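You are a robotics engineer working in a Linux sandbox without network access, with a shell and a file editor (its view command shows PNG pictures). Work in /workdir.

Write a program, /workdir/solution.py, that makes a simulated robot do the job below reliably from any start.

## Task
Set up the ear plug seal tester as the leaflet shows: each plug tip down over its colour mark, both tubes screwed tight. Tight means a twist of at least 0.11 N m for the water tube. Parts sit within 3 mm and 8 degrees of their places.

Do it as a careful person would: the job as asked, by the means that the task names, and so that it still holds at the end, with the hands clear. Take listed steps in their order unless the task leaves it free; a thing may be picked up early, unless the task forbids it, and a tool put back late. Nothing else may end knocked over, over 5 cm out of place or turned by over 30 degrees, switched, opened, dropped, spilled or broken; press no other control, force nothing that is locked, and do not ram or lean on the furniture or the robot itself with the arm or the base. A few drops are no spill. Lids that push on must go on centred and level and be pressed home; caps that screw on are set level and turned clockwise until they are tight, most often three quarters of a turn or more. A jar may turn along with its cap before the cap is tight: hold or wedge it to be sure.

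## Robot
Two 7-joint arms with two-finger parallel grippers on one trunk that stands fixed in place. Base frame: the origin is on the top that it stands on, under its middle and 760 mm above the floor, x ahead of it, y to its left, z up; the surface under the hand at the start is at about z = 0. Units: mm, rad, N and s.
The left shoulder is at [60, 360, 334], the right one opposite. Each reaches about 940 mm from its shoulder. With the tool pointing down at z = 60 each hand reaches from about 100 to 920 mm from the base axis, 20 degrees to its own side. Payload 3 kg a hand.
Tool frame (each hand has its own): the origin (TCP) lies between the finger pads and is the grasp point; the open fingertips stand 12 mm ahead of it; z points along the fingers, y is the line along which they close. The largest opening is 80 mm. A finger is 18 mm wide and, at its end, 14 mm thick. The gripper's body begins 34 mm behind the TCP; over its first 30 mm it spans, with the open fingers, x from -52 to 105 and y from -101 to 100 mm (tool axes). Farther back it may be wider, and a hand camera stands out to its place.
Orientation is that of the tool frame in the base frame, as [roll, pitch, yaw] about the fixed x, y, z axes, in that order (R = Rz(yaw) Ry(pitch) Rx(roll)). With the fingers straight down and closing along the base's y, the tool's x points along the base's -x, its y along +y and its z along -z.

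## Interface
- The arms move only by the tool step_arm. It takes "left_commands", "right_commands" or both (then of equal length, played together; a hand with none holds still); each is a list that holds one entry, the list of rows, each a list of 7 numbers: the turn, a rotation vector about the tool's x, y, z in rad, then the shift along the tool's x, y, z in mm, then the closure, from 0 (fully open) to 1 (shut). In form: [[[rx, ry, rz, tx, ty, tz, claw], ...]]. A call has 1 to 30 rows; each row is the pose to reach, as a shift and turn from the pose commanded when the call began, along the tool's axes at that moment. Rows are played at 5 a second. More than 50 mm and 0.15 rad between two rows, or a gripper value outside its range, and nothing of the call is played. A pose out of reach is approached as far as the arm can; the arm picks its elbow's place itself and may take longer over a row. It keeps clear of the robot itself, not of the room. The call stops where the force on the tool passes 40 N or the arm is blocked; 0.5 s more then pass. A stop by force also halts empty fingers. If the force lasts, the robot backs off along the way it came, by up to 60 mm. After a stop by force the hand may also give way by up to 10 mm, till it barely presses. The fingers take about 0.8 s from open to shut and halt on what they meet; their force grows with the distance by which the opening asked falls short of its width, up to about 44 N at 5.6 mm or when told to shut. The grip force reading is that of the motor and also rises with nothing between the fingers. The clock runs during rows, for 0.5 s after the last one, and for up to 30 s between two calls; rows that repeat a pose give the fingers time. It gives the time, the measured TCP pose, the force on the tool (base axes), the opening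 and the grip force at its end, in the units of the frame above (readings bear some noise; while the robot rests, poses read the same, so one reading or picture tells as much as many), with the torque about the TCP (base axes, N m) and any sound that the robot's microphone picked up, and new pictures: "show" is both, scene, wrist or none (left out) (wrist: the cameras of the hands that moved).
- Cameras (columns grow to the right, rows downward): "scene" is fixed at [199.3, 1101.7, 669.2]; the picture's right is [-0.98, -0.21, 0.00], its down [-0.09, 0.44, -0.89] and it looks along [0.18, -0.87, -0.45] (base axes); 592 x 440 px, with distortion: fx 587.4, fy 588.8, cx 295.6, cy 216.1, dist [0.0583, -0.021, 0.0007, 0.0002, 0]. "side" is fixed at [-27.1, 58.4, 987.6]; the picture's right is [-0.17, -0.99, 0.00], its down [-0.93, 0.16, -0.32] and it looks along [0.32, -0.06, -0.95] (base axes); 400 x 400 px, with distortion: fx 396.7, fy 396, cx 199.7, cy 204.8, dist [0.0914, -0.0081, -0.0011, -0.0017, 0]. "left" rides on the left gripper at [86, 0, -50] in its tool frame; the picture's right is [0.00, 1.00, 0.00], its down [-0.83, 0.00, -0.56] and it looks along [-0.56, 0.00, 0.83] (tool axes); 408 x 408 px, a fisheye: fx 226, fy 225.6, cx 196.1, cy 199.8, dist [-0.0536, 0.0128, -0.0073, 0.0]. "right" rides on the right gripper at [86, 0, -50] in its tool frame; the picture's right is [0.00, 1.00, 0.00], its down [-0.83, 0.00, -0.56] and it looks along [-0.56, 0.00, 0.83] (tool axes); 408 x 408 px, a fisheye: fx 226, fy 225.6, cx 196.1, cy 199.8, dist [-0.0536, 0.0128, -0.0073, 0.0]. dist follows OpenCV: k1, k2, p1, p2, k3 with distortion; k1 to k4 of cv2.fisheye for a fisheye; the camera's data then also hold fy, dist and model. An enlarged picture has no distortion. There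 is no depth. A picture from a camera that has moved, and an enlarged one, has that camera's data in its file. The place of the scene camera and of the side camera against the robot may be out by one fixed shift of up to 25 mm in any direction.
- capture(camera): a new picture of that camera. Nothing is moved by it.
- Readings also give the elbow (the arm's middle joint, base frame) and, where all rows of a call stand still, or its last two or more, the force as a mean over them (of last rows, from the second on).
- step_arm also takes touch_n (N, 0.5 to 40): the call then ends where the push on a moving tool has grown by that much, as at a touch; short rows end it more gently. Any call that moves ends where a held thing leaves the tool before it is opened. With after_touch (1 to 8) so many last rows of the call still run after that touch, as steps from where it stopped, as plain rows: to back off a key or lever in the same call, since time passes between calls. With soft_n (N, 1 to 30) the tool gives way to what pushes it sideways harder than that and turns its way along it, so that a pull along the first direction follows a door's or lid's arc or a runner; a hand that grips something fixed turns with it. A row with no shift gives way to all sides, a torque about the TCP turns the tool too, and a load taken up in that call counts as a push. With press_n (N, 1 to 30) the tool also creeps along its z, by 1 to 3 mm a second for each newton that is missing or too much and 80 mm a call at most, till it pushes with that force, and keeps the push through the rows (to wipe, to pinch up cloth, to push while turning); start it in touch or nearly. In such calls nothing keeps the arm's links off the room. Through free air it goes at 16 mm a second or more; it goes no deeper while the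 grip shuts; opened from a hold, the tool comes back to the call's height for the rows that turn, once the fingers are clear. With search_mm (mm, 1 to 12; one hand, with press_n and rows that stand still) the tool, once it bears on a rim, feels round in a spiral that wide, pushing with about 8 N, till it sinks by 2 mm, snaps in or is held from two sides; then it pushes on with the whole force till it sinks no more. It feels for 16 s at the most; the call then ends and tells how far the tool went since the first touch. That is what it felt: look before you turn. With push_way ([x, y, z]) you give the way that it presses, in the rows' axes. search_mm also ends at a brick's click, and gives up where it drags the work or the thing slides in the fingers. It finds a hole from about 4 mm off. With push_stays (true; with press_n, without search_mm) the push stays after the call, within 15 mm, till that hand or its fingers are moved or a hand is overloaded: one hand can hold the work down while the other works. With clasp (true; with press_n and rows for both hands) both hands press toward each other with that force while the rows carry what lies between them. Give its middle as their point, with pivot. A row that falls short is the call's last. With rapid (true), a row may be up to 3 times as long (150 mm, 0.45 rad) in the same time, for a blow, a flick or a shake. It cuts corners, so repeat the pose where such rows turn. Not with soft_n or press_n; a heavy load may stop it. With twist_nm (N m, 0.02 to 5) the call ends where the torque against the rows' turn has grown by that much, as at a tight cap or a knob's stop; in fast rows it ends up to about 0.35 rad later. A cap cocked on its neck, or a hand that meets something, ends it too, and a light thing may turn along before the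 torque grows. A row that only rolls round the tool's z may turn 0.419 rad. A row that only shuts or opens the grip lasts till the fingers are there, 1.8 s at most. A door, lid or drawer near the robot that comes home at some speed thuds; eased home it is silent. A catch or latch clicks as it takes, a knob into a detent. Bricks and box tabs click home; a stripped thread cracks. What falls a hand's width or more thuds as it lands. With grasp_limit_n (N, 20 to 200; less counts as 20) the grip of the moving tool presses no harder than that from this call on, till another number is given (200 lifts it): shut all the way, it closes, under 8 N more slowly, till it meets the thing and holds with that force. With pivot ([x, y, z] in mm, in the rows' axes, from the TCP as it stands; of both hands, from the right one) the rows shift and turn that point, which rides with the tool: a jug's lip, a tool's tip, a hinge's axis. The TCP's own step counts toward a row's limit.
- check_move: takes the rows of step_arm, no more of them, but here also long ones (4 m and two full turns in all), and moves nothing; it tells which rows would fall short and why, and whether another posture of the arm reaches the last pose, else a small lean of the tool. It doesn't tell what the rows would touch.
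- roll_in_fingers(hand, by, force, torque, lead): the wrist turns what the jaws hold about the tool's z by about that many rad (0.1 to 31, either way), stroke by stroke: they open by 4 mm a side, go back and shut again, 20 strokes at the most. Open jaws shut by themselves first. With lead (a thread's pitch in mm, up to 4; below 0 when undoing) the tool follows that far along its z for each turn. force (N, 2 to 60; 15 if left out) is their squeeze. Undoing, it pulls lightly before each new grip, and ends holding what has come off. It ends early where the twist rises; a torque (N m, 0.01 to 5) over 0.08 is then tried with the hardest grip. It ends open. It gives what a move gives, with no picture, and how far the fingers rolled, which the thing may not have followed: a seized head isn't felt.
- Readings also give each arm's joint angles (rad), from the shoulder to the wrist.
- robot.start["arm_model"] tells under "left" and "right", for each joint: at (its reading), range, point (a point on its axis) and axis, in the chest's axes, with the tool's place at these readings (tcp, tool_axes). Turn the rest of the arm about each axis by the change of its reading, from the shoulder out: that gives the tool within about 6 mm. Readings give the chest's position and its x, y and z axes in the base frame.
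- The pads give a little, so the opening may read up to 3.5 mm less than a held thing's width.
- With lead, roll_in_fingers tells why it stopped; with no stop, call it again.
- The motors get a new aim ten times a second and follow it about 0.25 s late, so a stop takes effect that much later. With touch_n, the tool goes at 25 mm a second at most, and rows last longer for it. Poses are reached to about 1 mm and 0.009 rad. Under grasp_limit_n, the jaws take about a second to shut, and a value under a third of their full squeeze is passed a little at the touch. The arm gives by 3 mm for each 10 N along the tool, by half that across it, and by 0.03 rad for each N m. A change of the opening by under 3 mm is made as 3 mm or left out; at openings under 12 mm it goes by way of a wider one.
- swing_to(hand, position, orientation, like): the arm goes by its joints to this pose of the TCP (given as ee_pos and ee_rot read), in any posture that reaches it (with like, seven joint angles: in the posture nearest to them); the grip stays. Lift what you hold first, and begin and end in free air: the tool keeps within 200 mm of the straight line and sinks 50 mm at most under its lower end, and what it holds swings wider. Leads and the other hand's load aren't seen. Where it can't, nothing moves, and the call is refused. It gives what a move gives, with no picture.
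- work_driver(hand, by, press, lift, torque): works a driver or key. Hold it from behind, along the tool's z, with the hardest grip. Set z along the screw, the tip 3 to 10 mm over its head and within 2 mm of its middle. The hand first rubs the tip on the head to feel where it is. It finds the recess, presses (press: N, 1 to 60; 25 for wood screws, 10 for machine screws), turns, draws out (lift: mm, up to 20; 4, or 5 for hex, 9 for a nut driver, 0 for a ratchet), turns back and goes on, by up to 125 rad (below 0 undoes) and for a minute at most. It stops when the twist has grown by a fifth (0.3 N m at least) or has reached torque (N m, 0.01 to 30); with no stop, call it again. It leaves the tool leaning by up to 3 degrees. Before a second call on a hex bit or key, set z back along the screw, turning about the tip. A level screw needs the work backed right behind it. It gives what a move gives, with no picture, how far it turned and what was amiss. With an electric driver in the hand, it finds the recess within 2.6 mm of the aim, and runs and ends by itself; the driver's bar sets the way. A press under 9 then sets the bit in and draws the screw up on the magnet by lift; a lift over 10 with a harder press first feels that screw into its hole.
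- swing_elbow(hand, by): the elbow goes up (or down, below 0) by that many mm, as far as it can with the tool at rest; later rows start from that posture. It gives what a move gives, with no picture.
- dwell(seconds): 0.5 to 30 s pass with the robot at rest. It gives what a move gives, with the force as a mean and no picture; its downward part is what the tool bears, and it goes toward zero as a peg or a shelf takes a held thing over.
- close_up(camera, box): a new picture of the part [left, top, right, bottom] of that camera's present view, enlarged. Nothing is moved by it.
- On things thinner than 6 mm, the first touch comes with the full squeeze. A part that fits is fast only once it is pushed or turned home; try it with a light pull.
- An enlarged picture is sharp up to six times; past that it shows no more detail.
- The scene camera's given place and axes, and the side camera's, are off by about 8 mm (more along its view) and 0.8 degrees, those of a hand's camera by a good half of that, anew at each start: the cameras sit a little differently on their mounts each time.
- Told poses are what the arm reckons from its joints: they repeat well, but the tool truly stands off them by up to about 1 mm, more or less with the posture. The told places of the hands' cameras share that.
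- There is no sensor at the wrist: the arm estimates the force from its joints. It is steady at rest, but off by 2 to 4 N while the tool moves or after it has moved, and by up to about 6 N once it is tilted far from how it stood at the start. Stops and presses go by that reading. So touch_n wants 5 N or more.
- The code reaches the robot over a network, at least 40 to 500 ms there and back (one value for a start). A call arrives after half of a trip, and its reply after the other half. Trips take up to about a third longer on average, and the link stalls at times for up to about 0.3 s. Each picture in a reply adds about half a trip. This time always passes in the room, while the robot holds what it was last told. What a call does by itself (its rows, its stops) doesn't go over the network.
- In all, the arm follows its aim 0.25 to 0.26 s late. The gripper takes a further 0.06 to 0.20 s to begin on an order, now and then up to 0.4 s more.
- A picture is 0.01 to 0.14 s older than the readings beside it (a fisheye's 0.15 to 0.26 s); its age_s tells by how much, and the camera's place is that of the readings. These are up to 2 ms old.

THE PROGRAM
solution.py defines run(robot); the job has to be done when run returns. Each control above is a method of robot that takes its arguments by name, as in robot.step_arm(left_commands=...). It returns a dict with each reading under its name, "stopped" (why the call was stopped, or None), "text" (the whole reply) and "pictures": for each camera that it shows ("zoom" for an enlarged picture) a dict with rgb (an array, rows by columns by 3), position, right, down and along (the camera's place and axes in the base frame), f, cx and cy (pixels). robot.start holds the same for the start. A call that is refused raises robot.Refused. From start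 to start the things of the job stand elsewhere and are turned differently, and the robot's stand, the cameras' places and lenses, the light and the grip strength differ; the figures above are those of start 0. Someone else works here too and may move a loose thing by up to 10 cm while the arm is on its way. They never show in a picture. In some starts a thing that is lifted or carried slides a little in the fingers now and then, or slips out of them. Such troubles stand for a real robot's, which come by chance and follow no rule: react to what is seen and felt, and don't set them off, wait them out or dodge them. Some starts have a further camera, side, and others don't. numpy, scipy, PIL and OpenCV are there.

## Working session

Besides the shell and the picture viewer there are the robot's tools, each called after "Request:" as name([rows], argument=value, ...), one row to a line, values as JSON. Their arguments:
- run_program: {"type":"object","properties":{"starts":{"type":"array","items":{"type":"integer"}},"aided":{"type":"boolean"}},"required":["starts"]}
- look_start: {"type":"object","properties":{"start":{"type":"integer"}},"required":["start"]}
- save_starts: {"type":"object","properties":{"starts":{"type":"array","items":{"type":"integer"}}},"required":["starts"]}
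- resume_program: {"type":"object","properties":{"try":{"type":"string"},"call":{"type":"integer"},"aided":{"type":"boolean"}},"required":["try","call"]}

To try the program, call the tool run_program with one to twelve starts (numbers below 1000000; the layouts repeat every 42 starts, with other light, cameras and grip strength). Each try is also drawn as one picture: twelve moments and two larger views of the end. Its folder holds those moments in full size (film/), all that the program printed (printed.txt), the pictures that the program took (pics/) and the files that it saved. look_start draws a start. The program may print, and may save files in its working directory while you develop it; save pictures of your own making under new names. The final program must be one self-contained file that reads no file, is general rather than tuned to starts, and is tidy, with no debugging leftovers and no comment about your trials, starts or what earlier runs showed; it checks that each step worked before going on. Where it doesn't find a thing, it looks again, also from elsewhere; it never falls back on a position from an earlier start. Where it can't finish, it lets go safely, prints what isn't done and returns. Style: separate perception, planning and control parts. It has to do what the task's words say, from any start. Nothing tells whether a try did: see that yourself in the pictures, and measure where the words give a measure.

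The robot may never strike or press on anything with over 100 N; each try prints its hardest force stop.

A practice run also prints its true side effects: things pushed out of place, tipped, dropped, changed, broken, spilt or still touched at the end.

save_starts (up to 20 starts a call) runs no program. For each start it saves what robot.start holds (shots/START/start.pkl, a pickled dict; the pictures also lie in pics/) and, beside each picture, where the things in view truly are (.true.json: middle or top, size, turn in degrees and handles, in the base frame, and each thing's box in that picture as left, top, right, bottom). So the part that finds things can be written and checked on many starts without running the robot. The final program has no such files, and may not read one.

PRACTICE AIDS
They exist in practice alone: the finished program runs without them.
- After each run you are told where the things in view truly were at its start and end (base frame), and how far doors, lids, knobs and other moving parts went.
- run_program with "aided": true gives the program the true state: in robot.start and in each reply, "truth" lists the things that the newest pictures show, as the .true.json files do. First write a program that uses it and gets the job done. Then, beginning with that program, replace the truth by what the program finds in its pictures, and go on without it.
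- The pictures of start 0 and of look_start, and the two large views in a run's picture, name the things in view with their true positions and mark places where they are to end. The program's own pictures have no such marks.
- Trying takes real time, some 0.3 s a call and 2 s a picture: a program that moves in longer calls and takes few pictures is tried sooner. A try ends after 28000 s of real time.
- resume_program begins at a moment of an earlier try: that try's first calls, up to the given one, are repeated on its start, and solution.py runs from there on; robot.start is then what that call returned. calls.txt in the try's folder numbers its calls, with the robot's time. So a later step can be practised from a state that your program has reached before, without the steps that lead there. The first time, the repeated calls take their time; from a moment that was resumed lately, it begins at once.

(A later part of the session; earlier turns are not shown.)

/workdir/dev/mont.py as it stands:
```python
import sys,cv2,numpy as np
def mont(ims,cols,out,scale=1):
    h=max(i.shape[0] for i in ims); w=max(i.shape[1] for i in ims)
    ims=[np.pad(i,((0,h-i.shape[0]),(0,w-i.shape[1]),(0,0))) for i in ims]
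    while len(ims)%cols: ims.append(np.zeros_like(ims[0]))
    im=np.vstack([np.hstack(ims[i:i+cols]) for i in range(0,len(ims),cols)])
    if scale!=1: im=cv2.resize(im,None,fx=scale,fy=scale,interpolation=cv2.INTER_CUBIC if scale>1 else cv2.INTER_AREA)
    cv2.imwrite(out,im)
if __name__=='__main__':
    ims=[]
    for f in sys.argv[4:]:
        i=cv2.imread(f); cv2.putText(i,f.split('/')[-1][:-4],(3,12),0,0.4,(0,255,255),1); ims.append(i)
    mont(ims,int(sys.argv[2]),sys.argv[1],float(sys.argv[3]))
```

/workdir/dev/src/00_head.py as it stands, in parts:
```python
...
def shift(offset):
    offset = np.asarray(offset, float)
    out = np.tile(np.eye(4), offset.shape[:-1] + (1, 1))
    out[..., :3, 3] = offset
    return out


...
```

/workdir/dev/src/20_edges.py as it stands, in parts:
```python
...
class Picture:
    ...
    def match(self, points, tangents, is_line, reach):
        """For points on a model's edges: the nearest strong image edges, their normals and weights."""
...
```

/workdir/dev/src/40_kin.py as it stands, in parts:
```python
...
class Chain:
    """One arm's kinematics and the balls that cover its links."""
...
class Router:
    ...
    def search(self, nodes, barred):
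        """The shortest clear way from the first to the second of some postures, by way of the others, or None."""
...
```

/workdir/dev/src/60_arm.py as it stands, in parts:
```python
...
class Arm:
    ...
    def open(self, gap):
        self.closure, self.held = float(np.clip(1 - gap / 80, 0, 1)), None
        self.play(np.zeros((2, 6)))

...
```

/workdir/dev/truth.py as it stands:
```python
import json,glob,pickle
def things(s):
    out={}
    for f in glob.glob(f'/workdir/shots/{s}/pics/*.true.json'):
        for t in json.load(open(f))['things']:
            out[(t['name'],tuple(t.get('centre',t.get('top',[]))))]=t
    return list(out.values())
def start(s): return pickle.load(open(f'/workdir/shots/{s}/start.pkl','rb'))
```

Request:
run_program(starts=[85,89,96,97,100,84,87,94], aided=true)

```text
start 85: the program ran to its end; ended at 1120 s after 788 calls; force stops 0; side effects: none; picture: runs/016_start85/film.png
truly, at the start (base frame, mm): tester deck middle [381.0, 230.0, 27.0], turned -90.0 degrees; drip cup middle [302.0, 329.0, 29.0], turned -4.0 degrees; model ear canal middle [499.0, -135.0, 15.0], turned 57.0 degrees; test ear plug middle [200.0, -217.0, 15.0], turned 132.0 degrees; drip cup middle [240.0, 287.0, 29.0], turned 158.0 degrees; model ear canal middle [394.0, -249.0, 24.0], turned 60.0 degrees; test ear plug middle [377.0, -342.0, 24.0], turned -10.0 degrees; water tube middle [332.0, -146.0, 46.0], turned 6.0 degrees; water tube middle [308.0, -297.0, 46.0], turned 110.0 degrees; tester leaflet middle [560.0, 135.0, 133.0], turned -90.0 degrees; laptop power plug middle [463.0, -468.0, 78.0], turned -154.0 degrees; usb plug middle [540.0, -426.0, 47.0], turned -154.0 degrees; right mouse button middle [448.0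, -404.0, 25.0], slid to -0.0 (shut 0.0, open 1.0); camera cable middle [414.0, -531.0, 132.0]; left mouse button middle [466.0, -426.0, 25.0], slid to -0.0 (shut 0.0, open 1.0); computer mouse middle [474.0, -401.0, 17.0], turned -141.0 degrees
truly, at the end (base frame, mm): tester deck middle [297.0, 0.0, 77.0], turned -90.0 degrees; drip cup middle [298.0, 34.0, 38.0], turned 109.0 degrees; model ear canal middle [298.0, -35.0, 82.0], turned 163.0 degrees; test ear plug middle [297.0, 33.0, 95.0], turned -155.0 degrees; drip cup middle [298.0, -34.0, 38.0], turned -8.0 degrees; model ear canal middle [298.0, 34.0, 82.0], turned 45.0 degrees; test ear plug middle [297.0, -35.0, 95.0], turned -8.0 degrees; water tube middle [297.0, -34.0, 119.0], turned 153.0 degrees; water tube middle [297.0, 34.0, 114.0], turned 125.0 degrees; tester stand middle [294.0, 0.0, 47.0], turned -90.0 degrees; blue parts board middle [325.0, 0.0, 14.0], turned -90.0 degrees; camera swivel arm middle [306.0, -585.0, 383.0], turned to -0.0 degrees (shut -90.0, open 90.0); camera head middle [303.0, -596.0, 386.0], turned to -0.0 degrees (shut -45.0, open 45.0); tester leaflet middle [560.0, 135.0, 133.0], turned -90.0 degrees; pocket camera middle [300.0, -601.0, 334.0], turned -112.0 degrees; mobile phone middle [253.0, -655.0, 324.0], turned -112.0 degrees
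truly, parts that move: right mouse button slides from 0 (shut) to 1 (open) mm: -0 at the start, -0 to -0 on the way, -0 at the end; left mouse button slides from 0 (shut) to 1 (open) mm: -0 at the start, -0 to -0 on the way, -0 at the end; laptop power button slides from 0 (shut) to 1 (open) mm: -0 at the start, -0 to -0 on the way, -0 at the end; slash key slides from 0 (shut) to 1 (open) mm: -0 at the start, -0 to -0 on the way, -0 at the end; ear plug case lid turns from 0 (shut) to 170 (open) degrees: 26 at the start, 26 to 26 on the way, 26 at the end; mouse wheel turns from 0 (shut) to 360 (open) degrees: -0 at the start, -0 to -0 on the way, -0 at the end; camera swivel arm turns from -90 (shut) to 90 (open) degrees: -0 at the start, -0 to -0 on the way, -0 at the end; camera head turns from -45 (shut) to 45 (open) degrees: -0 at the start, -0 to -0 on the way, -0 at the end
Setback: the drip cup slipped out of the fingers.
Setback: the deck slipped out of the fingers.
Setback: the water tube does not get tight.
Setback: the arm found no clear way.
Setback: the water tube does not get tight.
Setback: the arm found no clear way.
Setback: the water tube does not get tight.
Setback: the arm found no clear way.
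Setback: the arm found no clear way.
Setback: the arm found no clear way.
Setback: the arm found no clear way.
Setback: the arm found no clear way.
The left arm is not at rest: the arm found no clear way.
Not fitted: water tube.
t 1118 wall 2237 pics 253

start 89: the program ran to its end; ended at 1044 s after 692 calls; force stops 0; side effects: none; picture: runs/016_start89/film.png
truly, at the start (base frame, mm): tester deck middle [367.0, 292.0, 27.0], turned -109.0 degrees; drip cup middle [190.0, 113.0, 25.0], turned 54.0 degrees; model ear canal middle [414.0, 74.0, 24.0], turned 134.0 degrees; test ear plug middle [190.0, -77.0, 6.0], turned 58.0 degrees; drip cup middle [264.0, 260.0, 29.0], turned 30.0 degrees; model ear canal middle [217.0, -26.0, 24.0], turned 110.0 degrees; test ear plug middle [260.0, -276.0, 24.0], turned -149.0 degrees; water tube middle [317.0, -178.0, 46.0], turned -75.0 degrees; water tube middle [368.0, -278.0, 46.0], turned -16.0 degrees; tester leaflet middle [560.0, 135.0, 133.0], turned -90.0 degrees; ear plug case lid middle [653.0, -137.0, 28.0], turned to 26.0 degrees (shut 0.0, open 170.0); ear plug case middle [656.0, -136.0, 8.0], turned -73.0 degrees; three-flange ear plug middle [709.0, -181.0, 6.0], turned 68.0 degrees; three-flange ear plug middle [687.0, -71.0, 6.0], turned -67.0 degrees; usb plug middle [540.0, -426.0, 47.0], turned -154.0 degrees; ballpoint pen middle [690.0, -381.0, 5.0], turned 3.0 degrees
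truly, at the end (base frame, mm): tester deck middle [291.0, 0.0, 77.0], turned -96.0 degrees; drip cup middle [287.0, -33.0, 38.0], turned 78.0 degrees; model ear canal middle [295.0, 34.0, 82.0], turned -173.0 degrees; test ear plug middle [295.0, 33.0, 95.0], turned 24.0 degrees; drip cup middle [295.0, 35.0, 38.0], turned -111.0 degrees; model ear canal middle [288.0, -34.0, 82.0], turned 44.0 degrees; test ear plug middle [288.0, -34.0, 95.0], turned -158.0 degrees; water tube middle [295.0, 34.0, 114.0], turned -71.0 degrees; water tube middle [288.0, -34.0, 120.0], turned -23.0 degrees; tester stand middle [288.0, 1.0, 47.0], turned -96.0 degrees; blue parts board middle [325.0, 0.0, 14.0], turned -90.0 degrees; camera swivel arm middle [306.0, -585.0, 383.0], turned to -0.0 degrees (shut -90.0, open 90.0); camera head middle [303.0, -595.0, 386.0], turned to -0.0 degrees (shut -45.0, open 45.0); tester leaflet middle [560.0, 135.0, 133.0], turned -90.0 degrees; pocket camera middle [300.0, -601.0, 334.0], turned -112.0 degrees; mobile phone middle [253.0, -654.0, 324.0], turned -112.0 degrees
truly, parts that move: ear plug case lid turns from 0 (shut) to 170 (open) degrees: 26 at the start, 26 to 26 on the way, 26 at the end; right mouse button slides from 0 (shut) to 1 (open) mm: -0 at the start, -0 to -0 on the way, -0 at the end; mouse wheel turns from 0 (shut) to 360 (open) degrees: -0 at the start, -0 to -0 on the way, -0 at the end; left mouse button slides from 0 (shut) to 1 (open) mm: -0 at the start, -0 to -0 on the way, -0 at the end; slash key slides from 0 (shut) to 1 (open) mm: -0 at the start, -0 to -0 on the way, -0 at the end; camera swivel arm turns from -90 (shut) to 90 (open) degrees: -0 at the start, -0 to -0 on the way, -0 at the end; camera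 head turns from -45 (shut) to 45 (open) degrees: -0 at the start, -0 to -0 on the way, -0 at the end
Setback: the water tube is not on its neck.
Setback: the arm found no clear way.
Setback: the water tube does not get tight.
Setback: the arm found no clear way.
Setback: the water tube does not get tight.
Setback: the arm found no clear way.
Setback: the arm found no clear way.
Setback: the arm found no clear way.
Setback: the arm found no clear way.
Setback: the arm found no clear way.
The left arm is not at rest: the arm found no clear way.
Not fitted: water tube.
t 1042 wall 2157 pics 174

start 96: the program ran to its end; ended at 1213 s after 846 calls; force stops 1, the hardest at 40 N; side effects: none; picture: runs/016_start96/film.png
truly, at the start (base frame, mm): tester deck middle [376.0, 324.0, 23.0], turned 73.0 degrees; drip cup middle [279.0, 203.0, 29.0], turned -165.0 degrees; model ear canal middle [460.0, -173.0, 15.0], turned 42.0 degrees; test ear plug middle [233.0, -164.0, 24.0], turned 66.0 degrees; drip cup middle [290.0, 132.0, 29.0], turned 103.0 degrees; model ear canal middle [385.0, -362.0, 15.0], turned 116.0 degrees; test ear plug middle [297.0, -292.0, 24.0], turned -6.0 degrees; water tube middle [394.0, -156.0, 46.0], turned -132.0 degrees; water tube middle [375.0, -253.0, 46.0], turned -147.0 degrees; laptop power plug middle [463.0, -468.0, 78.0], turned -154.0 degrees; usb plug middle [540.0, -426.0, 47.0], turned -154.0 degrees; slash key middle [502.0, -505.0, 78.0], slid to -0.0 (shut 0.0, open 1.0); enter key middle [521.0, -502.0, 71.0], slid to -0.0 (shut 0.0, open 1.0); right key middle [552.0, -481.0, 58.0], slid to -0.0 (shut 0.0, open 1.0); esc key middle [540.0, -499.0, 64.0], slid to -0.0 (shut 0.0, open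 1.0); camera cable middle [414.0, -531.0, 132.0]
truly, at the end (base frame, mm): tester deck middle [259.0, 4.0, 52.0], turned 39.0 degrees; drip cup middle [301.0, -35.0, 38.0], turned 134.0 degrees; model ear canal middle [280.0, 23.0, 72.0], turned -63.0 degrees; test ear plug middle [275.0, 20.0, 83.0], turned 75.0 degrees; drip cup middle [301.0, 33.0, 38.0], turned -17.0 degrees; model ear canal middle [233.0, -17.0, 43.0], turned 93.0 degrees; test ear plug middle [228.0, -19.0, 55.0], turned 28.0 degrees; water tube middle [268.0, 16.0, 104.0], turned -114.0 degrees; water tube middle [375.0, -253.0, 46.0], turned -147.0 degrees; camera swivel arm middle [306.0, -585.0, 383.0], turned to -0.0 degrees (shut -90.0, open 90.0); camera head middle [303.0, -595.0, 386.0], turned to -0.0 degrees (shut -45.0, open 45.0); pocket camera middle [300.0, -601.0, 334.0], turned -112.0 degrees; mobile phone middle [253.0, -654.0, 324.0], turned -112.0 degrees; table tripod middle [301.0, -577.0, 182.0], turned -90.0 degrees
truly, parts that move: slash key slides from 0 (shut) to 1 (open) mm: -0 at the start, -0 to -0 on the way, -0 at the end; enter key slides from 0 (shut) to 1 (open) mm: -0 at the start, -0 to -0 on the way, -0 at the end; right key slides from 0 (shut) to 1 (open) mm: -0 at the start, -0 to -0 on the way, -0 at the end; esc key slides from 0 (shut) to 1 (open) mm: -0 at the start, -0 to -0 on the way, -0 at the end; camera swivel arm turns from -90 (shut) to 90 (open) degrees: -0 at the start, -0 to -0 on the way, -0 at the end; laptop lid turns from 0 (shut) to 135 (open) degrees: 113.5 at the start, 113.5 to 113.5 on the way, 113.5 at the end; camera head turns from -45 (shut) to 45 (open) degrees: -0 at the start, -0 to -0 on the way, -0 at the end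; right mouse button slides from 0 (shut) to 1 (open) mm: -0 at the start, -0 to -0 on the way, -0 at the end
Setback: the drip cup is no longer where it was.
Setback: the hand touched something on its way.
Setback: the tester is not where it was.
Setback: the water tube is not on its neck.
Setback: the arm found no clear way.
Setback: the water tube does not get tight.
Setback: the hand touched something on its way.
Setback: the tester is nowhere to be seen.
Setback: the tester is nowhere to be seen.
Not fitted: water tube, water tube.
t 1213 wall 2396 pics 356

start 97: the program ran to its end; ended at 535 s after 479 calls; force stops 0; side effects: none; picture: runs/016_start97/film.png
truly, at the start (base frame, mm): tester deck middle [331.0, 230.0, 27.0], turned -90.0 degrees; drip cup middle [268.0, 230.0, 29.0], turned 60.0 degrees; model ear canal middle [339.0, -47.0, 24.0], turned 84.0 degrees; test ear plug middle [232.0, -274.0, 24.0], turned 144.0 degrees; drip cup middle [191.0, 196.0, 29.0], turned -54.0 degrees; model ear canal middle [315.0, -240.0, 24.0], turned 47.0 degrees; test ear plug middle [156.0, -136.0, 24.0], turned -41.0 degrees; water tube middle [291.0, -169.0, 46.0], turned -45.0 degrees; water tube middle [287.0, -313.0, 46.0], turned -101.0 degrees; tester leaflet middle [508.0, 137.0, 133.0], turned -90.0 degrees; usb plug middle [490.0, -426.0, 47.0], turned -154.0 degrees; laptop power plug middle [413.0, -468.0, 78.0], turned -154.0 degrees; right mouse button middle [398.0, -404.0, 25.0], slid to -0.0 (shut 0.0, open 1.0); computer mouse middle [424.0, -401.0, 17.0], turned -141.0 degrees; ear plug case lid middle [603.0, -137.0, 28.0], turned to 26.0 degrees (shut 0.0, open 170.0); mouse wheel middle [405.0, -416.0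, 24.0], turned to -0.0 degrees (shut 0.0, open 360.0)
truly, at the end (base frame, mm): tester deck middle [247.0, 0.0, 77.0], turned -90.0 degrees; drip cup middle [247.0, -34.0, 38.0], turned -129.0 degrees; model ear canal middle [248.0, 34.0, 82.0], turned 39.0 degrees; test ear plug middle [232.0, -274.0, 24.0], turned 144.0 degrees; drip cup middle [247.0, 34.0, 38.0], turned 97.0 degrees; model ear canal middle [247.0, -34.0, 82.0], turned 107.0 degrees; test ear plug middle [156.0, -136.0, 24.0], turned -41.0 degrees; water tube middle [291.0, -169.0, 46.0], turned -45.0 degrees; water tube middle [287.0, -313.0, 46.0], turned -101.0 degrees; camera swivel arm middle [256.0, -585.0, 383.0], turned to -0.0 degrees (shut -90.0, open 90.0); camera head middle [253.0, -596.0, 386.0], turned to -0.0 degrees (shut -45.0, open 45.0); pocket camera middle [250.0, -601.0, 334.0], turned -112.0 degrees; small camera plug middle [277.0, -612.0, 299.0], turned -112.0 degrees; mobile phone middle [203.0, -655.0, 324.0], turned -112.0 degrees; table tripod middle [251.0, -578.0, 182.0], turned -90.0 degrees
truly, parts that move: right mouse button slides from 0 (shut) to 1 (open) mm: -0 at the start, -0 to -0 on the way, -0 at the end; ear plug case lid turns from 0 (shut) to 170 (open) degrees: 26 at the start, 26 to 26 on the way, 26 at the end; mouse wheel turns from 0 (shut) to 360 (open) degrees: -0 at the start, -0 to -0 on the way, -0 at the end; slash key slides from 0 (shut) to 1 (open) mm: -0 at the start, -0 to -0 on the way, -0 at the end; left mouse button slides from 0 (shut) to 1 (open) mm: -0 at the start, -0 to -0 on the way, -0 at the end; camera swivel arm turns from -90 (shut) to 90 (open) degrees: -0 at the start, -0 to -0 on the way, -0 at the end; camera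 head turns from -45 (shut) to 45 (open) degrees: -0 at the start, -0 to -0 on the way, -0 at the end
Setback: the drip cup is no longer where it was.
Setback: the arm found no clear way.
Setback: the arm found no clear way.
Setback: the arm found no clear way.
Setback: the arm found no clear way.
Setback: the arm found no clear way.
Setback: the arm found no clear way.
Not fitted: yellow plug, black plug, water tube, water tube.
t 535 wall 1307 pics 249

start 100: the program ran to its end; ended at 891 s after 641 calls; force stops 0; side effects: none; picture: runs/016_start100/film.png
truly, at the start (base frame, mm): tester deck middle [352.0, 272.0, 25.0], turned -92.0 degrees; drip cup middle [214.0, 345.0, 29.0], turned 18.0 degrees; model ear canal middle [460.0, -172.0, 15.0], turned 164.0 degrees; test ear plug middle [232.0, -160.0, 24.0], turned -28.0 degrees; drip cup middle [244.0, 169.0, 29.0], turned 158.0 degrees; model ear canal middle [331.0, -274.0, 24.0], turned -103.0 degrees; test ear plug middle [216.0, -206.0, 24.0], turned -52.0 degrees; water tube middle [400.0, -114.0, 46.0], turned 147.0 degrees; water tube middle [264.0, -293.0, 46.0], turned 143.0 degrees; tester leaflet middle [560.0, 135.0, 133.0], turned -90.0 degrees; laptop power plug middle [463.0, -468.0, 78.0], turned -154.0 degrees; camera cable middle [414.0, -531.0, 132.0]; camera swivel arm middle [306.0, -585.0, 383.0], turned to -0.0 degrees (shut -90.0, open 90.0); camera head middle [303.0, -595.0, 386.0], turned to -0.0 degrees (shut -45.0, open 45.0); right mouse button middle [448.0, -404.0, 25.0], slid to -0.0 (shut 0.0, open 1.0); pocket camera middle [300.0, -601.0, 334.0], turned -112.0 degrees
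truly, at the end (base frame, mm): tester deck middle [336.0, 3.0, 45.0], turned -86.0 degrees; drip cup middle [214.0, 345.0, 29.0], turned 18.0 degrees; model ear canal middle [345.0, 38.0, 41.0], turned -59.0 degrees; test ear plug middle [366.0, 39.0, 29.0], turned -178.0 degrees; drip cup middle [297.0, -34.0, 38.0], turned -161.0 degrees; model ear canal middle [349.0, -30.0, 42.0], turned -82.0 degrees; test ear plug middle [378.0, -9.0, 15.0], turned 84.0 degrees; water tube middle [375.0, 40.0, 35.0], turned 88.0 degrees; water tube middle [264.0, -293.0, 46.0], turned 143.0 degrees; camera swivel arm middle [306.0, -585.0, 383.0], turned to -0.0 degrees (shut -90.0, open 90.0); camera head middle [303.0, -595.0, 386.0], turned to -0.0 degrees (shut -45.0, open 45.0); pocket camera middle [300.0, -601.0, 334.0], turned -112.0 degrees; mobile phone middle [253.0, -654.0, 324.0], turned -112.0 degrees; table tripod middle [301.0, -577.0, 182.0], turned -90.0 degrees
truly, parts that move: camera swivel arm turns from -90 (shut) to 90 (open) degrees: -0 at the start, -0 to -0 on the way, -0 at the end; camera head turns from -45 (shut) to 45 (open) degrees: -0 at the start, -0 to -0 on the way, -0 at the end; right mouse button slides from 0 (shut) to 1 (open) mm: -0 at the start, -0 to -0 on the way, -0 at the end; mouse wheel turns from 0 (shut) to 360 (open) degrees: -0 at the start, -0 to -0 on the way, -0 at the end; left mouse button slides from 0 (shut) to 1 (open) mm: -0 at the start, -0 to -0 on the way, -0 at the end; ear plug case lid turns from 0 (shut) to 170 (open) degrees: 26 at the start, 26 to 26 on the way, 26 at the end
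Setback: the arm fell short.
Setback: the arm found no clear way.
Setback: the water tube does not get tight.
Setback: the arm found no clear way.
Setback: the water tube does not get tight.
Setback: the hand touched something on its way.
Setback: the tester is nowhere to be seen.
Not fitted: water tube, water tube.
t 890 wall 1947 pics 213

start 84: the program ran to its end; ended at 1263 s after 1037 calls; force stops 0; side effects: none; picture: runs/016_start84/film.png
truly, at the start (base frame, mm): tester deck middle [411.0, 256.0, 25.0], turned -85.0 degrees; drip cup middle [222.0, 238.0, 29.0], turned 132.0 degrees; model ear canal middle [387.0, -3.0, 24.0], turned -91.0 degrees; test ear plug middle [212.0, -250.0, 24.0], turned -77.0 degrees; drip cup middle [190.0, 161.0, 25.0], turned -34.0 degrees; model ear canal middle [209.0, -32.0, 24.0], turned -153.0 degrees; test ear plug middle [193.0, -190.0, 15.0], turned 38.0 degrees; water tube middle [517.0, -143.0, 18.0], turned 82.0 degrees; water tube middle [369.0, -332.0, 46.0], turned -9.0 degrees; tester leaflet middle [560.0, 135.0, 133.0], turned -90.0 degrees; ear plug case lid middle [653.0, -137.0, 28.0], turned to 26.0 degrees (shut 0.0, open 170.0); ear plug case middle [656.0, -136.0, 8.0], turned -73.0 degrees; three-flange ear plug middle [709.0, -181.0, 6.0], turned 68.0 degrees; usb plug middle [540.0, -426.0, 47.0], turned -154.0 degrees; ballpoint pen middle [690.0, -381.0, 5.0], turned 3.0 degrees; three-flange ear plug middle [687.0, -71.0, 6.0], turned -67.0 degrees
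truly, at the end (base frame, mm): tester deck middle [297.0, 0.0, 77.0], turned -90.0 degrees; drip cup middle [298.0, 35.0, 38.0], turned -77.0 degrees; model ear canal middle [297.0, -34.0, 82.0], turned -44.0 degrees; test ear plug middle [297.0, 34.0, 95.0], turned 28.0 degrees; drip cup middle [298.0, -34.0, 38.0], turned 132.0 degrees; model ear canal middle [297.0, 34.0, 82.0], turned -109.0 degrees; test ear plug middle [297.0, -34.0, 95.0], turned 164.0 degrees; water tube middle [517.0, -143.0, 18.0], turned 82.0 degrees; water tube middle [297.0, 34.0, 119.0], turned 133.0 degrees; camera swivel arm middle [306.0, -585.0, 383.0], turned to -0.0 degrees (shut -90.0, open 90.0); camera head middle [303.0, -595.0, 386.0], turned to -0.0 degrees (shut -45.0, open 45.0); pocket camera middle [300.0, -601.0, 334.0], turned -112.0 degrees; small camera plug middle [327.0, -612.0, 299.0], turned -112.0 degrees; mobile phone middle [253.0, -654.0, 324.0], turned -112.0 degrees; table tripod middle [301.0, -577.0, 182.0], turned -90.0 degrees
truly, parts that move: ear plug case lid turns from 0 (shut) to 170 (open) degrees: 26 at the start, 26 to 26 on the way, 26 at the end; right key slides from 0 (shut) to 1 (open) mm: -0 at the start, -0 to -0 on the way, -0 at the end; camera swivel arm turns from -90 (shut) to 90 (open) degrees: -0 at the start, -0 to -0 on the way, -0 at the end; right mouse button slides from 0 (shut) to 1 (open) mm: -0 at the start, -0 to -0 on the way, -0 at the end; mouse wheel turns from 0 (shut) to 360 (open) degrees: -0 at the start, -0 to -0 on the way, -0 at the end; left mouse button slides from 0 (shut) to 1 (open) mm: -0 at the start, -0 to -0 on the way, -0 at the end; laptop power button slides from 0 (shut) to 1 (open) mm: -0 at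 the start, -0 to -0 on the way, -0 at the end; slash key slides from 0 (shut) to 1 (open) mm: -0 at the start, -0 to -0 on the way, -0 at the end
Setback: the drip cup is no longer where it was.
Setback: the arm found no clear way.
Setback: the arm found no clear way.
Setback: the water tube does not get tight.
Setback: the water tube does not get tight.
Setback: the water tube is no longer where it was.
Setback: the water tube is no longer where it was.
Setback: the water tube does not get tight.
Setback: the water tube is not on its neck.
Not fitted: water tube, water tube.
t 1263 wall 2708 pics 470

start 87: the program ran to its end; ended at 915 s after 808 calls; force stops 0; side effects: none; picture: runs/016_start87/film.png
truly, at the start (base frame, mm): tester deck middle [358.0, 248.0, 27.0], turned 100.0 degrees; drip cup middle [257.0, 254.0, 29.0], turned -151.0 degrees; model ear canal middle [404.0, -186.0, 24.0], turned 57.0 degrees; test ear plug middle [227.0, 32.0, 24.0], turned -164.0 degrees; drip cup middle [228.0, 139.0, 29.0], turned 158.0 degrees; model ear canal middle [176.0, -294.0, 11.0], turned 92.0 degrees; test ear plug middle [321.0, -303.0, 24.0], turned -84.0 degrees; water tube middle [387.0, 52.0, 46.0], turned 94.0 degrees; water tube middle [439.0, -287.0, 46.0], turned -175.0 degrees; tester leaflet middle [560.0, 135.0, 133.0], turned -90.0 degrees; camera cable middle [414.0, -531.0, 132.0]; laptop power plug middle [463.0, -468.0, 78.0], turned -154.0 degrees; camera swivel arm middle [306.0, -585.0, 383.0], turned to -0.0 degrees (shut -90.0, open 90.0); laptop power button middle [470.0, -524.0, 91.0], slid to -0.0 (shut 0.0, open 1.0); slash key middle [502.0, -505.0, 78.0], slid to -0.0 (shut 0.0, open 1.0);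 camera head middle [303.0, -595.0, 386.0], turned to -0.0 degrees (shut -45.0, open 45.0)
truly, at the end (base frame, mm): tester deck middle [297.0, 0.0, 77.0], turned 90.0 degrees; drip cup middle [297.0, -34.0, 38.0], turned -105.0 degrees; model ear canal middle [297.0, -34.0, 82.0], turned -154.0 degrees; test ear plug middle [296.0, 34.0, 37.0], turned -164.0 degrees; drip cup middle [297.0, 34.0, 38.0], turned -38.0 degrees; model ear canal middle [176.0, -294.0, 11.0], turned 92.0 degrees; test ear plug middle [321.0, -303.0, 24.0], turned -84.0 degrees; water tube middle [387.0, 52.0, 46.0], turned 94.0 degrees; water tube middle [439.0, -287.0, 46.0], turned -175.0 degrees; camera swivel arm middle [306.0, -585.0, 383.0], turned to -0.0 degrees (shut -90.0, open 90.0); camera head middle [303.0, -595.0, 386.0], turned to -0.0 degrees (shut -45.0, open 45.0); pocket camera middle [300.0, -601.0, 334.0], turned -112.0 degrees; mobile phone middle [253.0, -654.0, 324.0], turned -112.0 degrees; table tripod middle [301.0, -577.0, 182.0], turned -90.0 degrees
truly, parts that move: camera swivel arm turns from -90 (shut) to 90 (open) degrees: -0 at the start, -0 to -0 on the way, -0 at the end; laptop power button slides from 0 (shut) to 1 (open) mm: -0 at the start, -0 to -0 on the way, -0 at the end; slash key slides from 0 (shut) to 1 (open) mm: -0 at the start, -0 to -0 on the way, -0 at the end; camera head turns from -45 (shut) to 45 (open) degrees: -0 at the start, -0 to -0 on the way, -0 at the end; laptop lid turns from 0 (shut) to 135 (open) degrees: 113.5 at the start, 113.5 to 113.5 on the way, 113.5 at the end; right mouse button slides from 0 (shut) to 1 (open) mm: -0 at the start, -0 to -0 on the way, -0 at the end; mouse wheel turns from 0 (shut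) to 360 (open) degrees: -0 at the start, -0 to -0 on the way, -0 at the end; left mouse button slides from 0 (shut) to 1 (open) mm: -0 at the start, -0 to -0 on the way, -0 at the end
Setback: the drip cup is no longer where it was.
Setback: the arm found no clear way.
Setback: the yellow plug is no longer where it was.
Setback: the yellow plug is no longer where it was.
Setback: the yellow plug is no longer where it was.
Setback: the yellow plug is no longer where it was.
Setback: the yellow plug is no longer where it was.
Not fitted: yellow plug, black plug, water tube, water tube.
t 915 wall 1983 pics 498

start 94: the program ran to its end; ended at 702 s after 426 calls; force stops 0; side effects: none; picture: runs/016_start94/film.png
truly, at the start (base frame, mm): tester deck middle [297.0, 349.0, 19.0], turned -178.0 degrees; drip cup middle [187.0, 126.0, 24.0], turned 83.0 degrees; model ear canal middle [393.0, -13.0, 24.0], turned 93.0 degrees; test ear plug middle [423.0, -258.0, 24.0], turned -105.0 degrees; drip cup middle [349.0, 261.0, 29.0], turned -102.0 degrees; model ear canal middle [180.0, -31.0, 11.0], turned 89.0 degrees; test ear plug middle [219.0, -219.0, 24.0], turned 77.0 degrees; water tube middle [409.0, -152.0, 46.0], turned -23.0 degrees; water tube middle [271.0, -340.0, 46.0], turned 123.0 degrees; tester leaflet middle [560.0, 135.0, 133.0], turned -90.0 degrees; ear plug case lid middle [653.0, -137.0, 28.0], turned to 26.0 degrees (shut 0.0, open 170.0); ear plug case middle [655.0, -136.0, 8.0], turned -73.0 degrees; three-flange ear plug middle [709.0, -181.0, 6.0], turned 68.0 degrees; usb plug middle [540.0, -426.0, 47.0], turned -154.0 degrees; blue parts board middle [325.0, 0.0, 14.0], turned -90.0 degrees; tester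 stand middle [294.0, 0.0, 47.0], turned -90.0 degrees
truly, at the end (base frame, mm): tester deck middle [297.0, 0.0, 77.0], turned -90.0 degrees; drip cup middle [297.0, -35.0, 38.0], turned -128.0 degrees; model ear canal middle [297.0, 34.0, 82.0], turned 167.0 degrees; test ear plug middle [423.0, -258.0, 24.0], turned -105.0 degrees; drip cup middle [297.0, 35.0, 38.0], turned 123.0 degrees; model ear canal middle [339.0, -215.0, 20.0], turned 108.0 degrees; test ear plug middle [219.0, -219.0, 24.0], turned 77.0 degrees; water tube middle [409.0, -152.0, 46.0], turned -23.0 degrees; water tube middle [271.0, -340.0, 46.0], turned 123.0 degrees; camera swivel arm middle [306.0, -585.0, 383.0], turned to -0.0 degrees (shut -90.0, open 90.0); camera head middle [303.0, -596.0, 386.0], turned to -0.0 degrees (shut -45.0, open 45.0); pocket camera middle [300.0, -601.0, 334.0], turned -112.0 degrees; mobile phone middle [253.0, -655.0, 324.0], turned -112.0 degrees; table tripod middle [301.0, -578.0, 182.0], turned -90.0 degrees
truly, parts that move: ear plug case lid turns from 0 (shut) to 170 (open) degrees: 26 at the start, 26 to 26 on the way, 26 at the end; right mouse button slides from 0 (shut) to 1 (open) mm: -0 at the start, -0 to -0 on the way, -0 at the end; mouse wheel turns from 0 (shut) to 360 (open) degrees: -0 at the start, -0 to -0 on the way, -0 at the end; left mouse button slides from 0 (shut) to 1 (open) mm: -0 at the start, -0 to -0 on the way, -0 at the end; camera swivel arm turns from -90 (shut) to 90 (open) degrees: -0 at the start, -0 to -0 on the way, -0 at the end; camera head turns from -45 (shut) to 45 (open) degrees: -0 at the start, -0 to -0 on the way, -0 at the end
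Setback: the tester is not where it was.
Setback: the ear canal sits in the fingers in an unknown way.
Not fitted: ear canal, yellow plug, black plug, water tube, water tube.
t 702 wall 1516 pics 156
```

```bash
cd /workdir/dev; cat > lg.py <<'E'
import sys,re,glob
run=sys.argv[1]; a=int(sys.argv[2]) if len(sys.argv)>2 else 0; b=int(sys.argv[3]) if len(sys.argv)>3 else 10**9; pat=sys.argv[4] if len(sys.argv)>4 else ''
for f in sorted(glob.glob(f'/workdir/runs/{run}/log.txt')):
    L=open(f).read().split('\n'); out=[]
    for l in L:
        if ' SURVEY ' in l and pat!='all':
            while out and ' loc ' in out[-1]: out.pop()
        out.append(l)
    print('==',f.split('/')[-2])
    for l in out:
        m=re.match(r'\d+',l)
        if m and not a<=int(m.group())<=b: continue
        if pat and pat!='all' and not re.search(pat,l): continue
        l=re.sub(r"[',{}]",'',l); l=re.sub(r' +',' ',l).replace('[ ','[').replace(' ]',']').replace(' []','').replace('step_ ','').replace('stopped in ','').replace('the torque grew by the amount asked','TWIST').replace('grasp_limit_n','grip').replace('water ','').replace('drip ','').replace('ear canal','canal')
        if l: print(l[:200])
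E
python lg.py 016_start85 370 520
```

```text
== 016_start85
370 519 l press_n: 8 [297.4 34.0 109.3] [-1.1 1.0 7.0] [-0.02 0.07 -0.13] 4.5 q7 0.73
374 524 tester deck [296.8 0.7 76.8] t0 r0.57 | err [-0.2 0.7 -0.2] t0 #173 yaw 0.1
375 524 seat yellow plug [296.5 34.7 95.] t1 r0.71 | err [-1.5 0.7 -0.] t0 #174
375 524 PLAN left black plug final lean -0 [0. 0. 30.5] open 24 cost 0.5/1.7 cpu 1
379 532 loc black plug [376.4 -342. 24.] t0 r0.74 | err [-0.6 -0. -0.] t0 #175
381 536 loc black plug [376.7 -342. 23.4] t0 r0.68 | err [-0.3 0. -0.6] t0 #176
381 536 PLAN left black plug final lean -0 [0. 0. 30.5] open 24 cost -0.9/0.4 cpu 0
385 544 l grip: 30 [376.1 -341.9 39.7] [0.4 -0.5 1.0] [-0.09 0.01 -0.15] 4.3 q7 1.17
390 551 tester deck [297. 0.1 76.8] t0 r0.58 | err [0. 0.1 -0.2] t0 #177 yaw 0.1
391 551 held black plug [297.6 -33.6 146.4] t0 r0.63 | err [-0.4 -0.6 -0.6] t0 #178
394 556 tester deck [296.6 0.5 76.8] t0 r0.57 | err [-0.4 0.5 -0.2] t0 #179 yaw 0.0
395 556 held black plug [296.1 -33.7 122.4] t0 r0.63 | err [-0.9 0.3 -0.6] t0 #180
397 561 l touch_n: 6 [296.5 -33.6 110.7] [0.3 0.4 1.4] [-0.22 -0.03 0.07] 4.3 q7 1.01 [row 13: TOUCH]
398 564 l press_n: 8 [296.7 -34.0 110.6] [-0.5 1.9 8.2] [-0.18 0.0 0.07] 4.3 q7 1.01
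402 568 tester deck [296.7 0.2 76.8] t0 r0.60 | err [-1.3 0.2 -0.2] t0 #181 yaw 0.0
403 568 seat black plug [296.5 -33.7 95.4] t0 r0.72 | err [-1.5 0.3 0.4] t0 #182
403 568 PLAN left tube final lean -0 [0. 0. 61.] open 52 cost 0.3/-0.2 cpu 1
407 576 loc tube [307.9 -296.9 45.8] t0 r0.59 | err [-0.1 0.1 -0.2] t0 #183
409 579 loc tube [307.8 -297. 45.6] t0 r0.58 | err [-0.2 0. -0.4] t0 #184
409 579 PLAN left tube final lean -0 [0. 0. 61.] open 52 cost -1.0/-0.7 cpu 0
413 587 l grip: 200 [307.8 -296.8 70.3] [0.6 -0.3 0.0] [-0.09 0.02 -0.14] 33.0 q7 -0.36
418 594 tester deck [297.4 0.7 76.9] t0 r0.64 | err [-0.6 0.7 -0.1] t0 #185 yaw 0.1
419 594 held tube [296.8 34.4 180.9] t0 r0.45 | err [-0.2 0.4 -0.1] t0 #186
422 599 tester deck [297.3 -2.2 77.] t0 r0.44 | err [-0.7 -2.2 -0.] t0 #187 yaw -0.1
423 599 held tube [297.5 34.1 157.3] t0 r0.45 | err [-0.5 0.1 -0.7] t0 #188
425 604 l touch_n: 6 [297.9 32.1 157.9] [-0.7 -0.9 1.3] [0.16 -0.01 0.02] 33.0 q7 -0.38 [row 11: TOUCH]
426 606 l press_n: 5 [297.4 32.2 157.2] [0.2 -0.6 3.6] [0.26 -0.05 0.01] 33.0 q7 -0.37
428 610 l press_n: 11 [297.2 33.5 144.3] [-2.0 4.1 10.1] [0.18 -0.03 -0.1] 33.0 q7 -0.38
434 622 l grip: 200 [297.4 31.8 143.3] [-1.0 1.1 -0.7] [-0.24 0.11 0.09] 33.0 q7 2.08
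435 624 l twist_nm: 0.2 [297.5 32.0 143.3] [0.1 1.0 -0.9] [-0.21 0.04 -0.04] 33.0 q7 2.07 [row 8: TWIST]
437 626 l [297.7 32.1 143.0] [-0.5 0.3 -0.6] [-0.17 0.09 -0.02] 44.0 q7 2.07 ["left hand out of reach approached as far as the arm can: row 1 (row 1: the arm would meet the robots body; s"]
438 627 l [297.6 32.0 143.0] [-0.6 0.1 -0.5] [-0.16 0.08 -0.02] 44.0 q7 2.07 ["left hand out of reach approached as far as the arm can: row 1 (row 1: the arm would meet the robots body; s"]
440 630 l grip: 200 [297.6 31.4 143.0] [-0.6 0.9 -0.2] [-0.21 0.15 -0.04] 32.5 q7 2.06
441 633 l twist_nm: 0.2 [297.6 31.4 143.0] [-0.4 0.6 -0.3] [-0.22 0.14 -0.14] 32.5 q7 2.06 ["left hand out of reach approached as far as the arm can: row 7 (row 7: the arm would meet the robots body; 
443 635 l [297.6 31.4 142.9] [-0.5 0.4 -0.4] [-0.21 0.15 -0.02] 43.5 q7 2.07 ["left hand out of reach approached as far as the arm can: row 1 (row 1: the arm would meet the robots body; s"]
444 636 l [297.6 31.4 142.9] [-0.6 0.5 -0.2] [-0.22 0.13 -0.02] 43.5 q7 2.07 ["left hand out of reach approached as far as the arm can: row 1 (row 1: the arm would meet the robots body; s"]
446 640 l grip: 200 [297.0 31.6 143.0] [-0.1 0.2 0.1] [-0.17 0.13 -0.03] 32.5 q7 2.08
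447 641 l twist_nm: 0.2 [297.0 31.6 143.0] [-0.1 0.4 0.2] [-0.19 0.14 -0.04] 32.5 q7 2.08 ["left hand out of reach approached as far as the arm can: row 5 (row 5: the arm would meet the robots body; s
449 644 l [297.0 31.7 143.0] [0.0 0.5 0.0] [-0.19 0.14 -0.03] 43.5 q7 2.08 ["left hand out of reach approached as far as the arm can: row 1 (row 1: the arm would meet the robots body; s"]
450 644 l [297.0 31.6 143.0] [0.0 0.4 0.0] [-0.19 0.14 -0.03] 43.5 q7 2.08 ["left hand out of reach approached as far as the arm can: row 1 (row 1: the arm would meet the robots body; s"]
452 647 l grip: 200 [297.4 31.9 142.9] [0.5 0.5 0.2] [-0.23 -0.04 0.02] 32.5 q7 2.07
453 649 l twist_nm: 0.2 [297.4 31.9 142.9] [0.7 0.5 0.1] [-0.21 -0.03 0.03] 32.5 q7 2.07 ["left hand out of reach approached as far as the arm can: row 6 (row 6: the arm would meet the robots body; s"
455 652 l [297.4 32.0 142.9] [-0.7 0.2 0.0] [-0.21 0.04 0.03] 44.5 q7 2.07 ["left hand out of reach approached as far as the arm can: row 1 (row 1: the arm would meet the robots body; s"]
456 652 l [297.4 32.0 142.9] [-0.8 0.2 -0.1] [-0.2 0.04 0.04] 44.5 q7 2.07 ["left hand out of reach approached as far as the arm can: row 1 (row 1: the arm would meet the robots body; s"]
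458 655 l grip: 200 [297.3 31.8 143.8] [-1.2 0.2 2.3] [-0.13 0.05 0.05] 32.5 q7 2.07
459 657 l twist_nm: 0.2 [297.3 31.8 143.8] [-1.2 0.2 2.4] [-0.13 0.05 0.05] 32.5 q7 2.07 ["left hand out of reach approached as far as the arm can: row 6 (row 6: the arm would meet the robots body; s"
461 659 l [297.2 31.9 143.3] [-0.8 0.0 -0.3] [-0.11 0.07 0.09] 44.5 q7 2.07 ["left hand out of reach approached as far as the arm can: row 1 (row 1: the arm would meet the robots body; s"]
462 660 l [297.2 31.9 143.3] [-0.8 0.0 -0.3] [-0.11 0.07 0.07] 44.5 q7 2.07 ["left hand out of reach approached as far as the arm can: row 1 (row 1: the arm would meet the robots body; s"]
464 663 l grip: 200 [297.2 31.8 143.3] [-0.9 -0.2 -0.2] [-0.12 0.09 0.08] 32.5 q7 2.07
465 664 l twist_nm: 0.2 [297.2 31.9 143.3] [-0.9 -0.1 -0.1] [-0.14 0.08 0.08] 32.5 q7 2.07 ["left hand out of reach approached as far as the arm can: row 6 (row 6: the arm would meet the robots body; 
467 667 l [297.2 31.9 143.2] [-0.7 0.0 -0.4] [-0.12 0.08 0.08] 43.5 q7 2.07 ["left hand out of reach approached as far as the arm can: row 1 (row 1: the arm would meet the robots body; s"]
468 668 l [297.2 31.9 143.2] [-0.8 0.0 -0.3] [-0.12 0.08 0.08] 43.5 q7 2.07 ["left hand out of reach approached as far as the arm can: row 1 (row 1: the arm would meet the robots body; s"]
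470 671 l grip: 200 [297.2 31.9 143.2] [-0.7 -0.1 -0.4] [-0.12 0.08 0.07] 32.5 q7 2.07
471 673 l twist_nm: 0.2 [297.2 31.9 143.2] [-0.8 -0.1 -0.1] [-0.13 0.08 0.07] 32.5 q7 2.07 ["left hand out of reach approached as far as the arm can: row 6 (row 6: the arm would meet the robots body; 
473 675 l [297.3 31.9 143.2] [-0.8 0.0 -0.3] [-0.12 0.06 0.08] 43.5 q7 2.07 ["left hand out of reach approached as far as the arm can: row 1 (row 1: the arm would meet the robots body; s"]
474 676 l [297.2 31.9 143.2] [-0.9 0.2 -0.3] [-0.14 0.06 0.08] 43.5 q7 2.07 ["left hand out of reach approached as far as the arm can: row 1 (row 1: the arm would meet the robots body; s"]
476 678 l grip: 200 [297.3 31.9 143.2] [-0.7 -0.1 -0.2] [-0.12 0.05 0.08] 32.5 q7 2.07
477 680 l twist_nm: 0.2 [297.3 31.9 143.2] [-0.7 0.0 -0.2] [-0.13 0.07 0.08] 32.5 q7 2.07 ["left hand out of reach approached as far as the arm can: row 6 (row 6: the arm would meet the robots body; s
477 680 SETBACK the tube does not get tight
479 683 l [297.2 31.9 145.3] [-0.6 0.2 -0.7] [-0.1 0.04 0.01] 44.5 q7 2.07 ["left hand out of reach approached as far as the arm can: row 1 (row 1: the arm would meet the robots body; s"]
482 688 tester deck [297. -0.5 76.9] t0 r0.52 | err [0. 0.5 -0.1] t0 #189 yaw 0.0
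483 688 seat tube [297.6 33.5 119.] t0 r0.56 | err [0.6 0.5 -1.] t0 #190
495 692 SURVEY 1/1 cpu 1
495 692 PLAN right tube [286.7 164.9 9.] lean -0 [0. 0. 61.] open 52 cost 0.8/3.1 cpu 1
500 704 loc tube [297.4 34.2 119.3] t0 r0.60 | err [0.4 1.2 -0.7] t0 #201
502 707 loc tube [297.4 34.1 119.5] t0 r0.52 | err [0.4 1.1 -0.5] t0 #202
502 707 PLAN right tube [286.7 164.9 9.] lean -0 [0. 0. 61.] open 52 cost -0.3/1.9 cpu 0
506 714 r grip: 200 [297.0 33.7 143.9] [0.6 0.0 0.7] [0.11 0.04 0.12] 33.3 q7 -0.01
507 716 NOROUTE [0.94 0.05 0.09 2.54 -0.01 0.56 -0.01] [1.28 0.31 -0.12 2.14 0.06 0.69 1.65] [82.5 72.4] [-7.9 14.]
507 716 SETBACK the arm found no clear way
510 721 r touch_n: 6 [296.9 33.3 163.3] [0.5 -0.9 -0.6] [0.15 0.03 0.03] 33.1 q7 -0.01
511 724 r touch_n: 6 [297.5 34.4 143.8] [-0.7 -1.3 1.2] [0.12 0.11 -0.07] 33.1 q7 -0.00 [row 12: TOUCH]
516 731 tester deck [297.2 0.3 77.] t0 r0.55 | err [-0.8 0.3 -0.] t0 #203 yaw 0.1
517 731 seat tube [297.6 34.4 119.7] t0 r0.58 | err [-0.4 0.4 -0.3] t0 #204
```

```bash
cd /workdir/dev; ls ../runs/016_start85; sed -n '428,438p' ../runs/016_start85/calls.txt | cut -c1-250; python lg.py '016_start89' 0 9999 'twist|SETB|grip.*q7.*|PLAN.*tube' | grep -A22 -m1 "PLAN.*tube" | cut -c1-150; python - <<'E'
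from lib import *
from truth import *
st=start(1)
for h in ('left','right'):
    c=Chain(st['arm_model'][h],shift(st['chest position'])); print(c.limits.T, c.axes[6]@c.tool_at[:3,2])
E
grep TURN ../runs/010_start1/printed.txt | cut -c150-330
```

```text
calls.txt
film
film.png
log.pkl
log.txt
pics
printed.txt
solution.py
sw.pkl
428 609.7 s step_arm
429 611.0 s step_arm
430 612.7 s step_arm
431 615.0 s step_arm
432 618.2 s step_arm
433 619.7 s step_arm
434 621.6 s step_arm
435 623.9 s step_arm
436 625.2 s step_arm
437 626.5 s step_arm
438 627.4 s step_arm
320 506 PLAN left tube final lean -0 [0. 0. 61.] open 52 cost 0.2/0.2 cpu 1
326 517 PLAN left tube final lean -0 [0. 0. 61.] open 52 cost -1.0/-0.8 cpu 0
350 561 l twist_nm: 0.2 [297.1 34.5 141.8] [-0.3 -0.6 -0.4] [0.17 0.03 -0.1] 33.5 q7 -3.64
356 572 l twist_nm: 0.2 [298.9 34.2 141.8] [-3.7 -0.4 0.9] [0.16 -0.26 0.1] 32.9 q7 -3.64 [left hand out of reach approached as far as the arm can: ro
362 581 l twist_nm: 0.2 [295.9 33.3 142.8] [-2.7 -0.5 -0.1] [0.05 -0.53 0.08] 32.9 q7 -3.64 [left hand out of reach approached as far as the arm can: 
368 589 l twist_nm: 0.2 [292.3 30.7 143.8] [-2.6 0.3 0.3] [-0.24 -0.25 -0.14] 32.5 q7 -3.65 [left hand out of reach approached as far as the arm can: 
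374 597 l twist_nm: 0.2 [287.8 28.7 144.5] [-0.4 0.7 0.5] [-0.24 -0.51 0.07] 32.5 q7 -3.64 [left hand out of reach approached as far as the arm can: r
379 604 SETBACK the tube is not on its neck
397 622 PLAN right tube [287.6 164.4 9.] lean -0 [0. 0. 61.] open 52 cost 0.8/3.1 cpu 1
404 637 PLAN right tube [287.6 164.4 9.] lean -0 [0. 0. 61.] open 52 cost -0.4/1.8 cpu 0
410 648 SETBACK the arm found no clear way
432 667 PLAN left tube final lean -0 [0. 0. 61.] open 52 cost 0.3/0.5 cpu 1
439 684 PLAN left tube final lean -0 [0. 0. 61.] open 52 cost -0.9/-1.8 cpu 0
451 712 l twist_nm: 0.2 [296.7 34.8 141.3] [-1.3 0.3 -0.7] [0.09 -0.3 0.06] 32.5 q7 2.00
457 720 l twist_nm: 0.2 [295.8 34.9 141.2] [-0.5 0.5 -0.6] [0.07 -0.3 -0.02] 33.2 q7 2.06 ["left hand out of reach approached as far as the arm can: r
463 728 l twist_nm: 0.2 [295.8 34.9 141.1] [-0.4 0.5 -1.3] [0.22 -0.29 0.09] 33.2 q7 2.07 ["left hand out of reach approached as far as the arm can: r
469 736 l twist_nm: 0.2 [295.8 34.9 141.1] [-0.5 0.4 -1.3] [0.22 -0.29 0.07] 33.2 q7 2.07 ["left hand out of reach approached as far as the arm can: r
475 743 l twist_nm: 0.2 [295.7 34.8 141.0] [-0.5 0.4 -1.4] [0.21 -0.29 0.08] 33.2 q7 2.07 ["left hand out of reach approached as far as the arm can: r
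481 751 l twist_nm: 0.2 [295.8 34.9 140.9] [-0.2 0.5 -1.3] [0.22 -0.31 0.07] 33.2 q7 2.07 ["left hand out of reach approached as far as the arm can: r
487 759 l twist_nm: 0.2 [295.7 34.9 140.9] [-1.4 1.3 -1.3] [0.09 -0.34 0.13] 33.2 q7 2.07 ["left hand out of reach approached as far as the arm can: r
493 767 l twist_nm: 0.2 [295.6 34.9 140.9] [-1.2 0.7 -1.0] [0.13 -0.31 0.23] 33.2 q7 2.07 ["left hand out of reach approached as far as the arm can: r
493 767 SETBACK the tube does not get tight
511 777 PLAN right tube [287.6 164.4 9.] lean -0 [0. 0. 61.] open 52 cost 0.8/2.9 cpu 1
[[-2.86 -1.73 -2.86  0.1  -2.86 -0.58 -3.65]
 [ 2.86  1.73  2.86  3.04  2.86  3.12  2.08]] -0.9999999999998229
[[-2.86 -1.73 -2.86  0.1  -2.86 -0.58 -3.65]
 [ 2.86  1.73  2.86  3.04  2.86  3.12  2.08]] 0.9999999999999905
46, 110, 0]] [ 0.67 -0.05  0.28  2.72  0.02  0.47  1.81]
 46, 110, 0]] [ 0.58 -0.05  0.37  2.72  0.03  0.47  1.82]
, 46, 110, 0]] [ 0.52 -0.04  0.43  2.72  0.04  0.47  1.82]
 grew by the amount asked; the commanded pose is '] [[297, -34, 114, 29, 0], [308, -297, 46, 110, 0]] [ 0.57 -0.04  0.38  2.72  0.03  0.46 -0.6 ]
```

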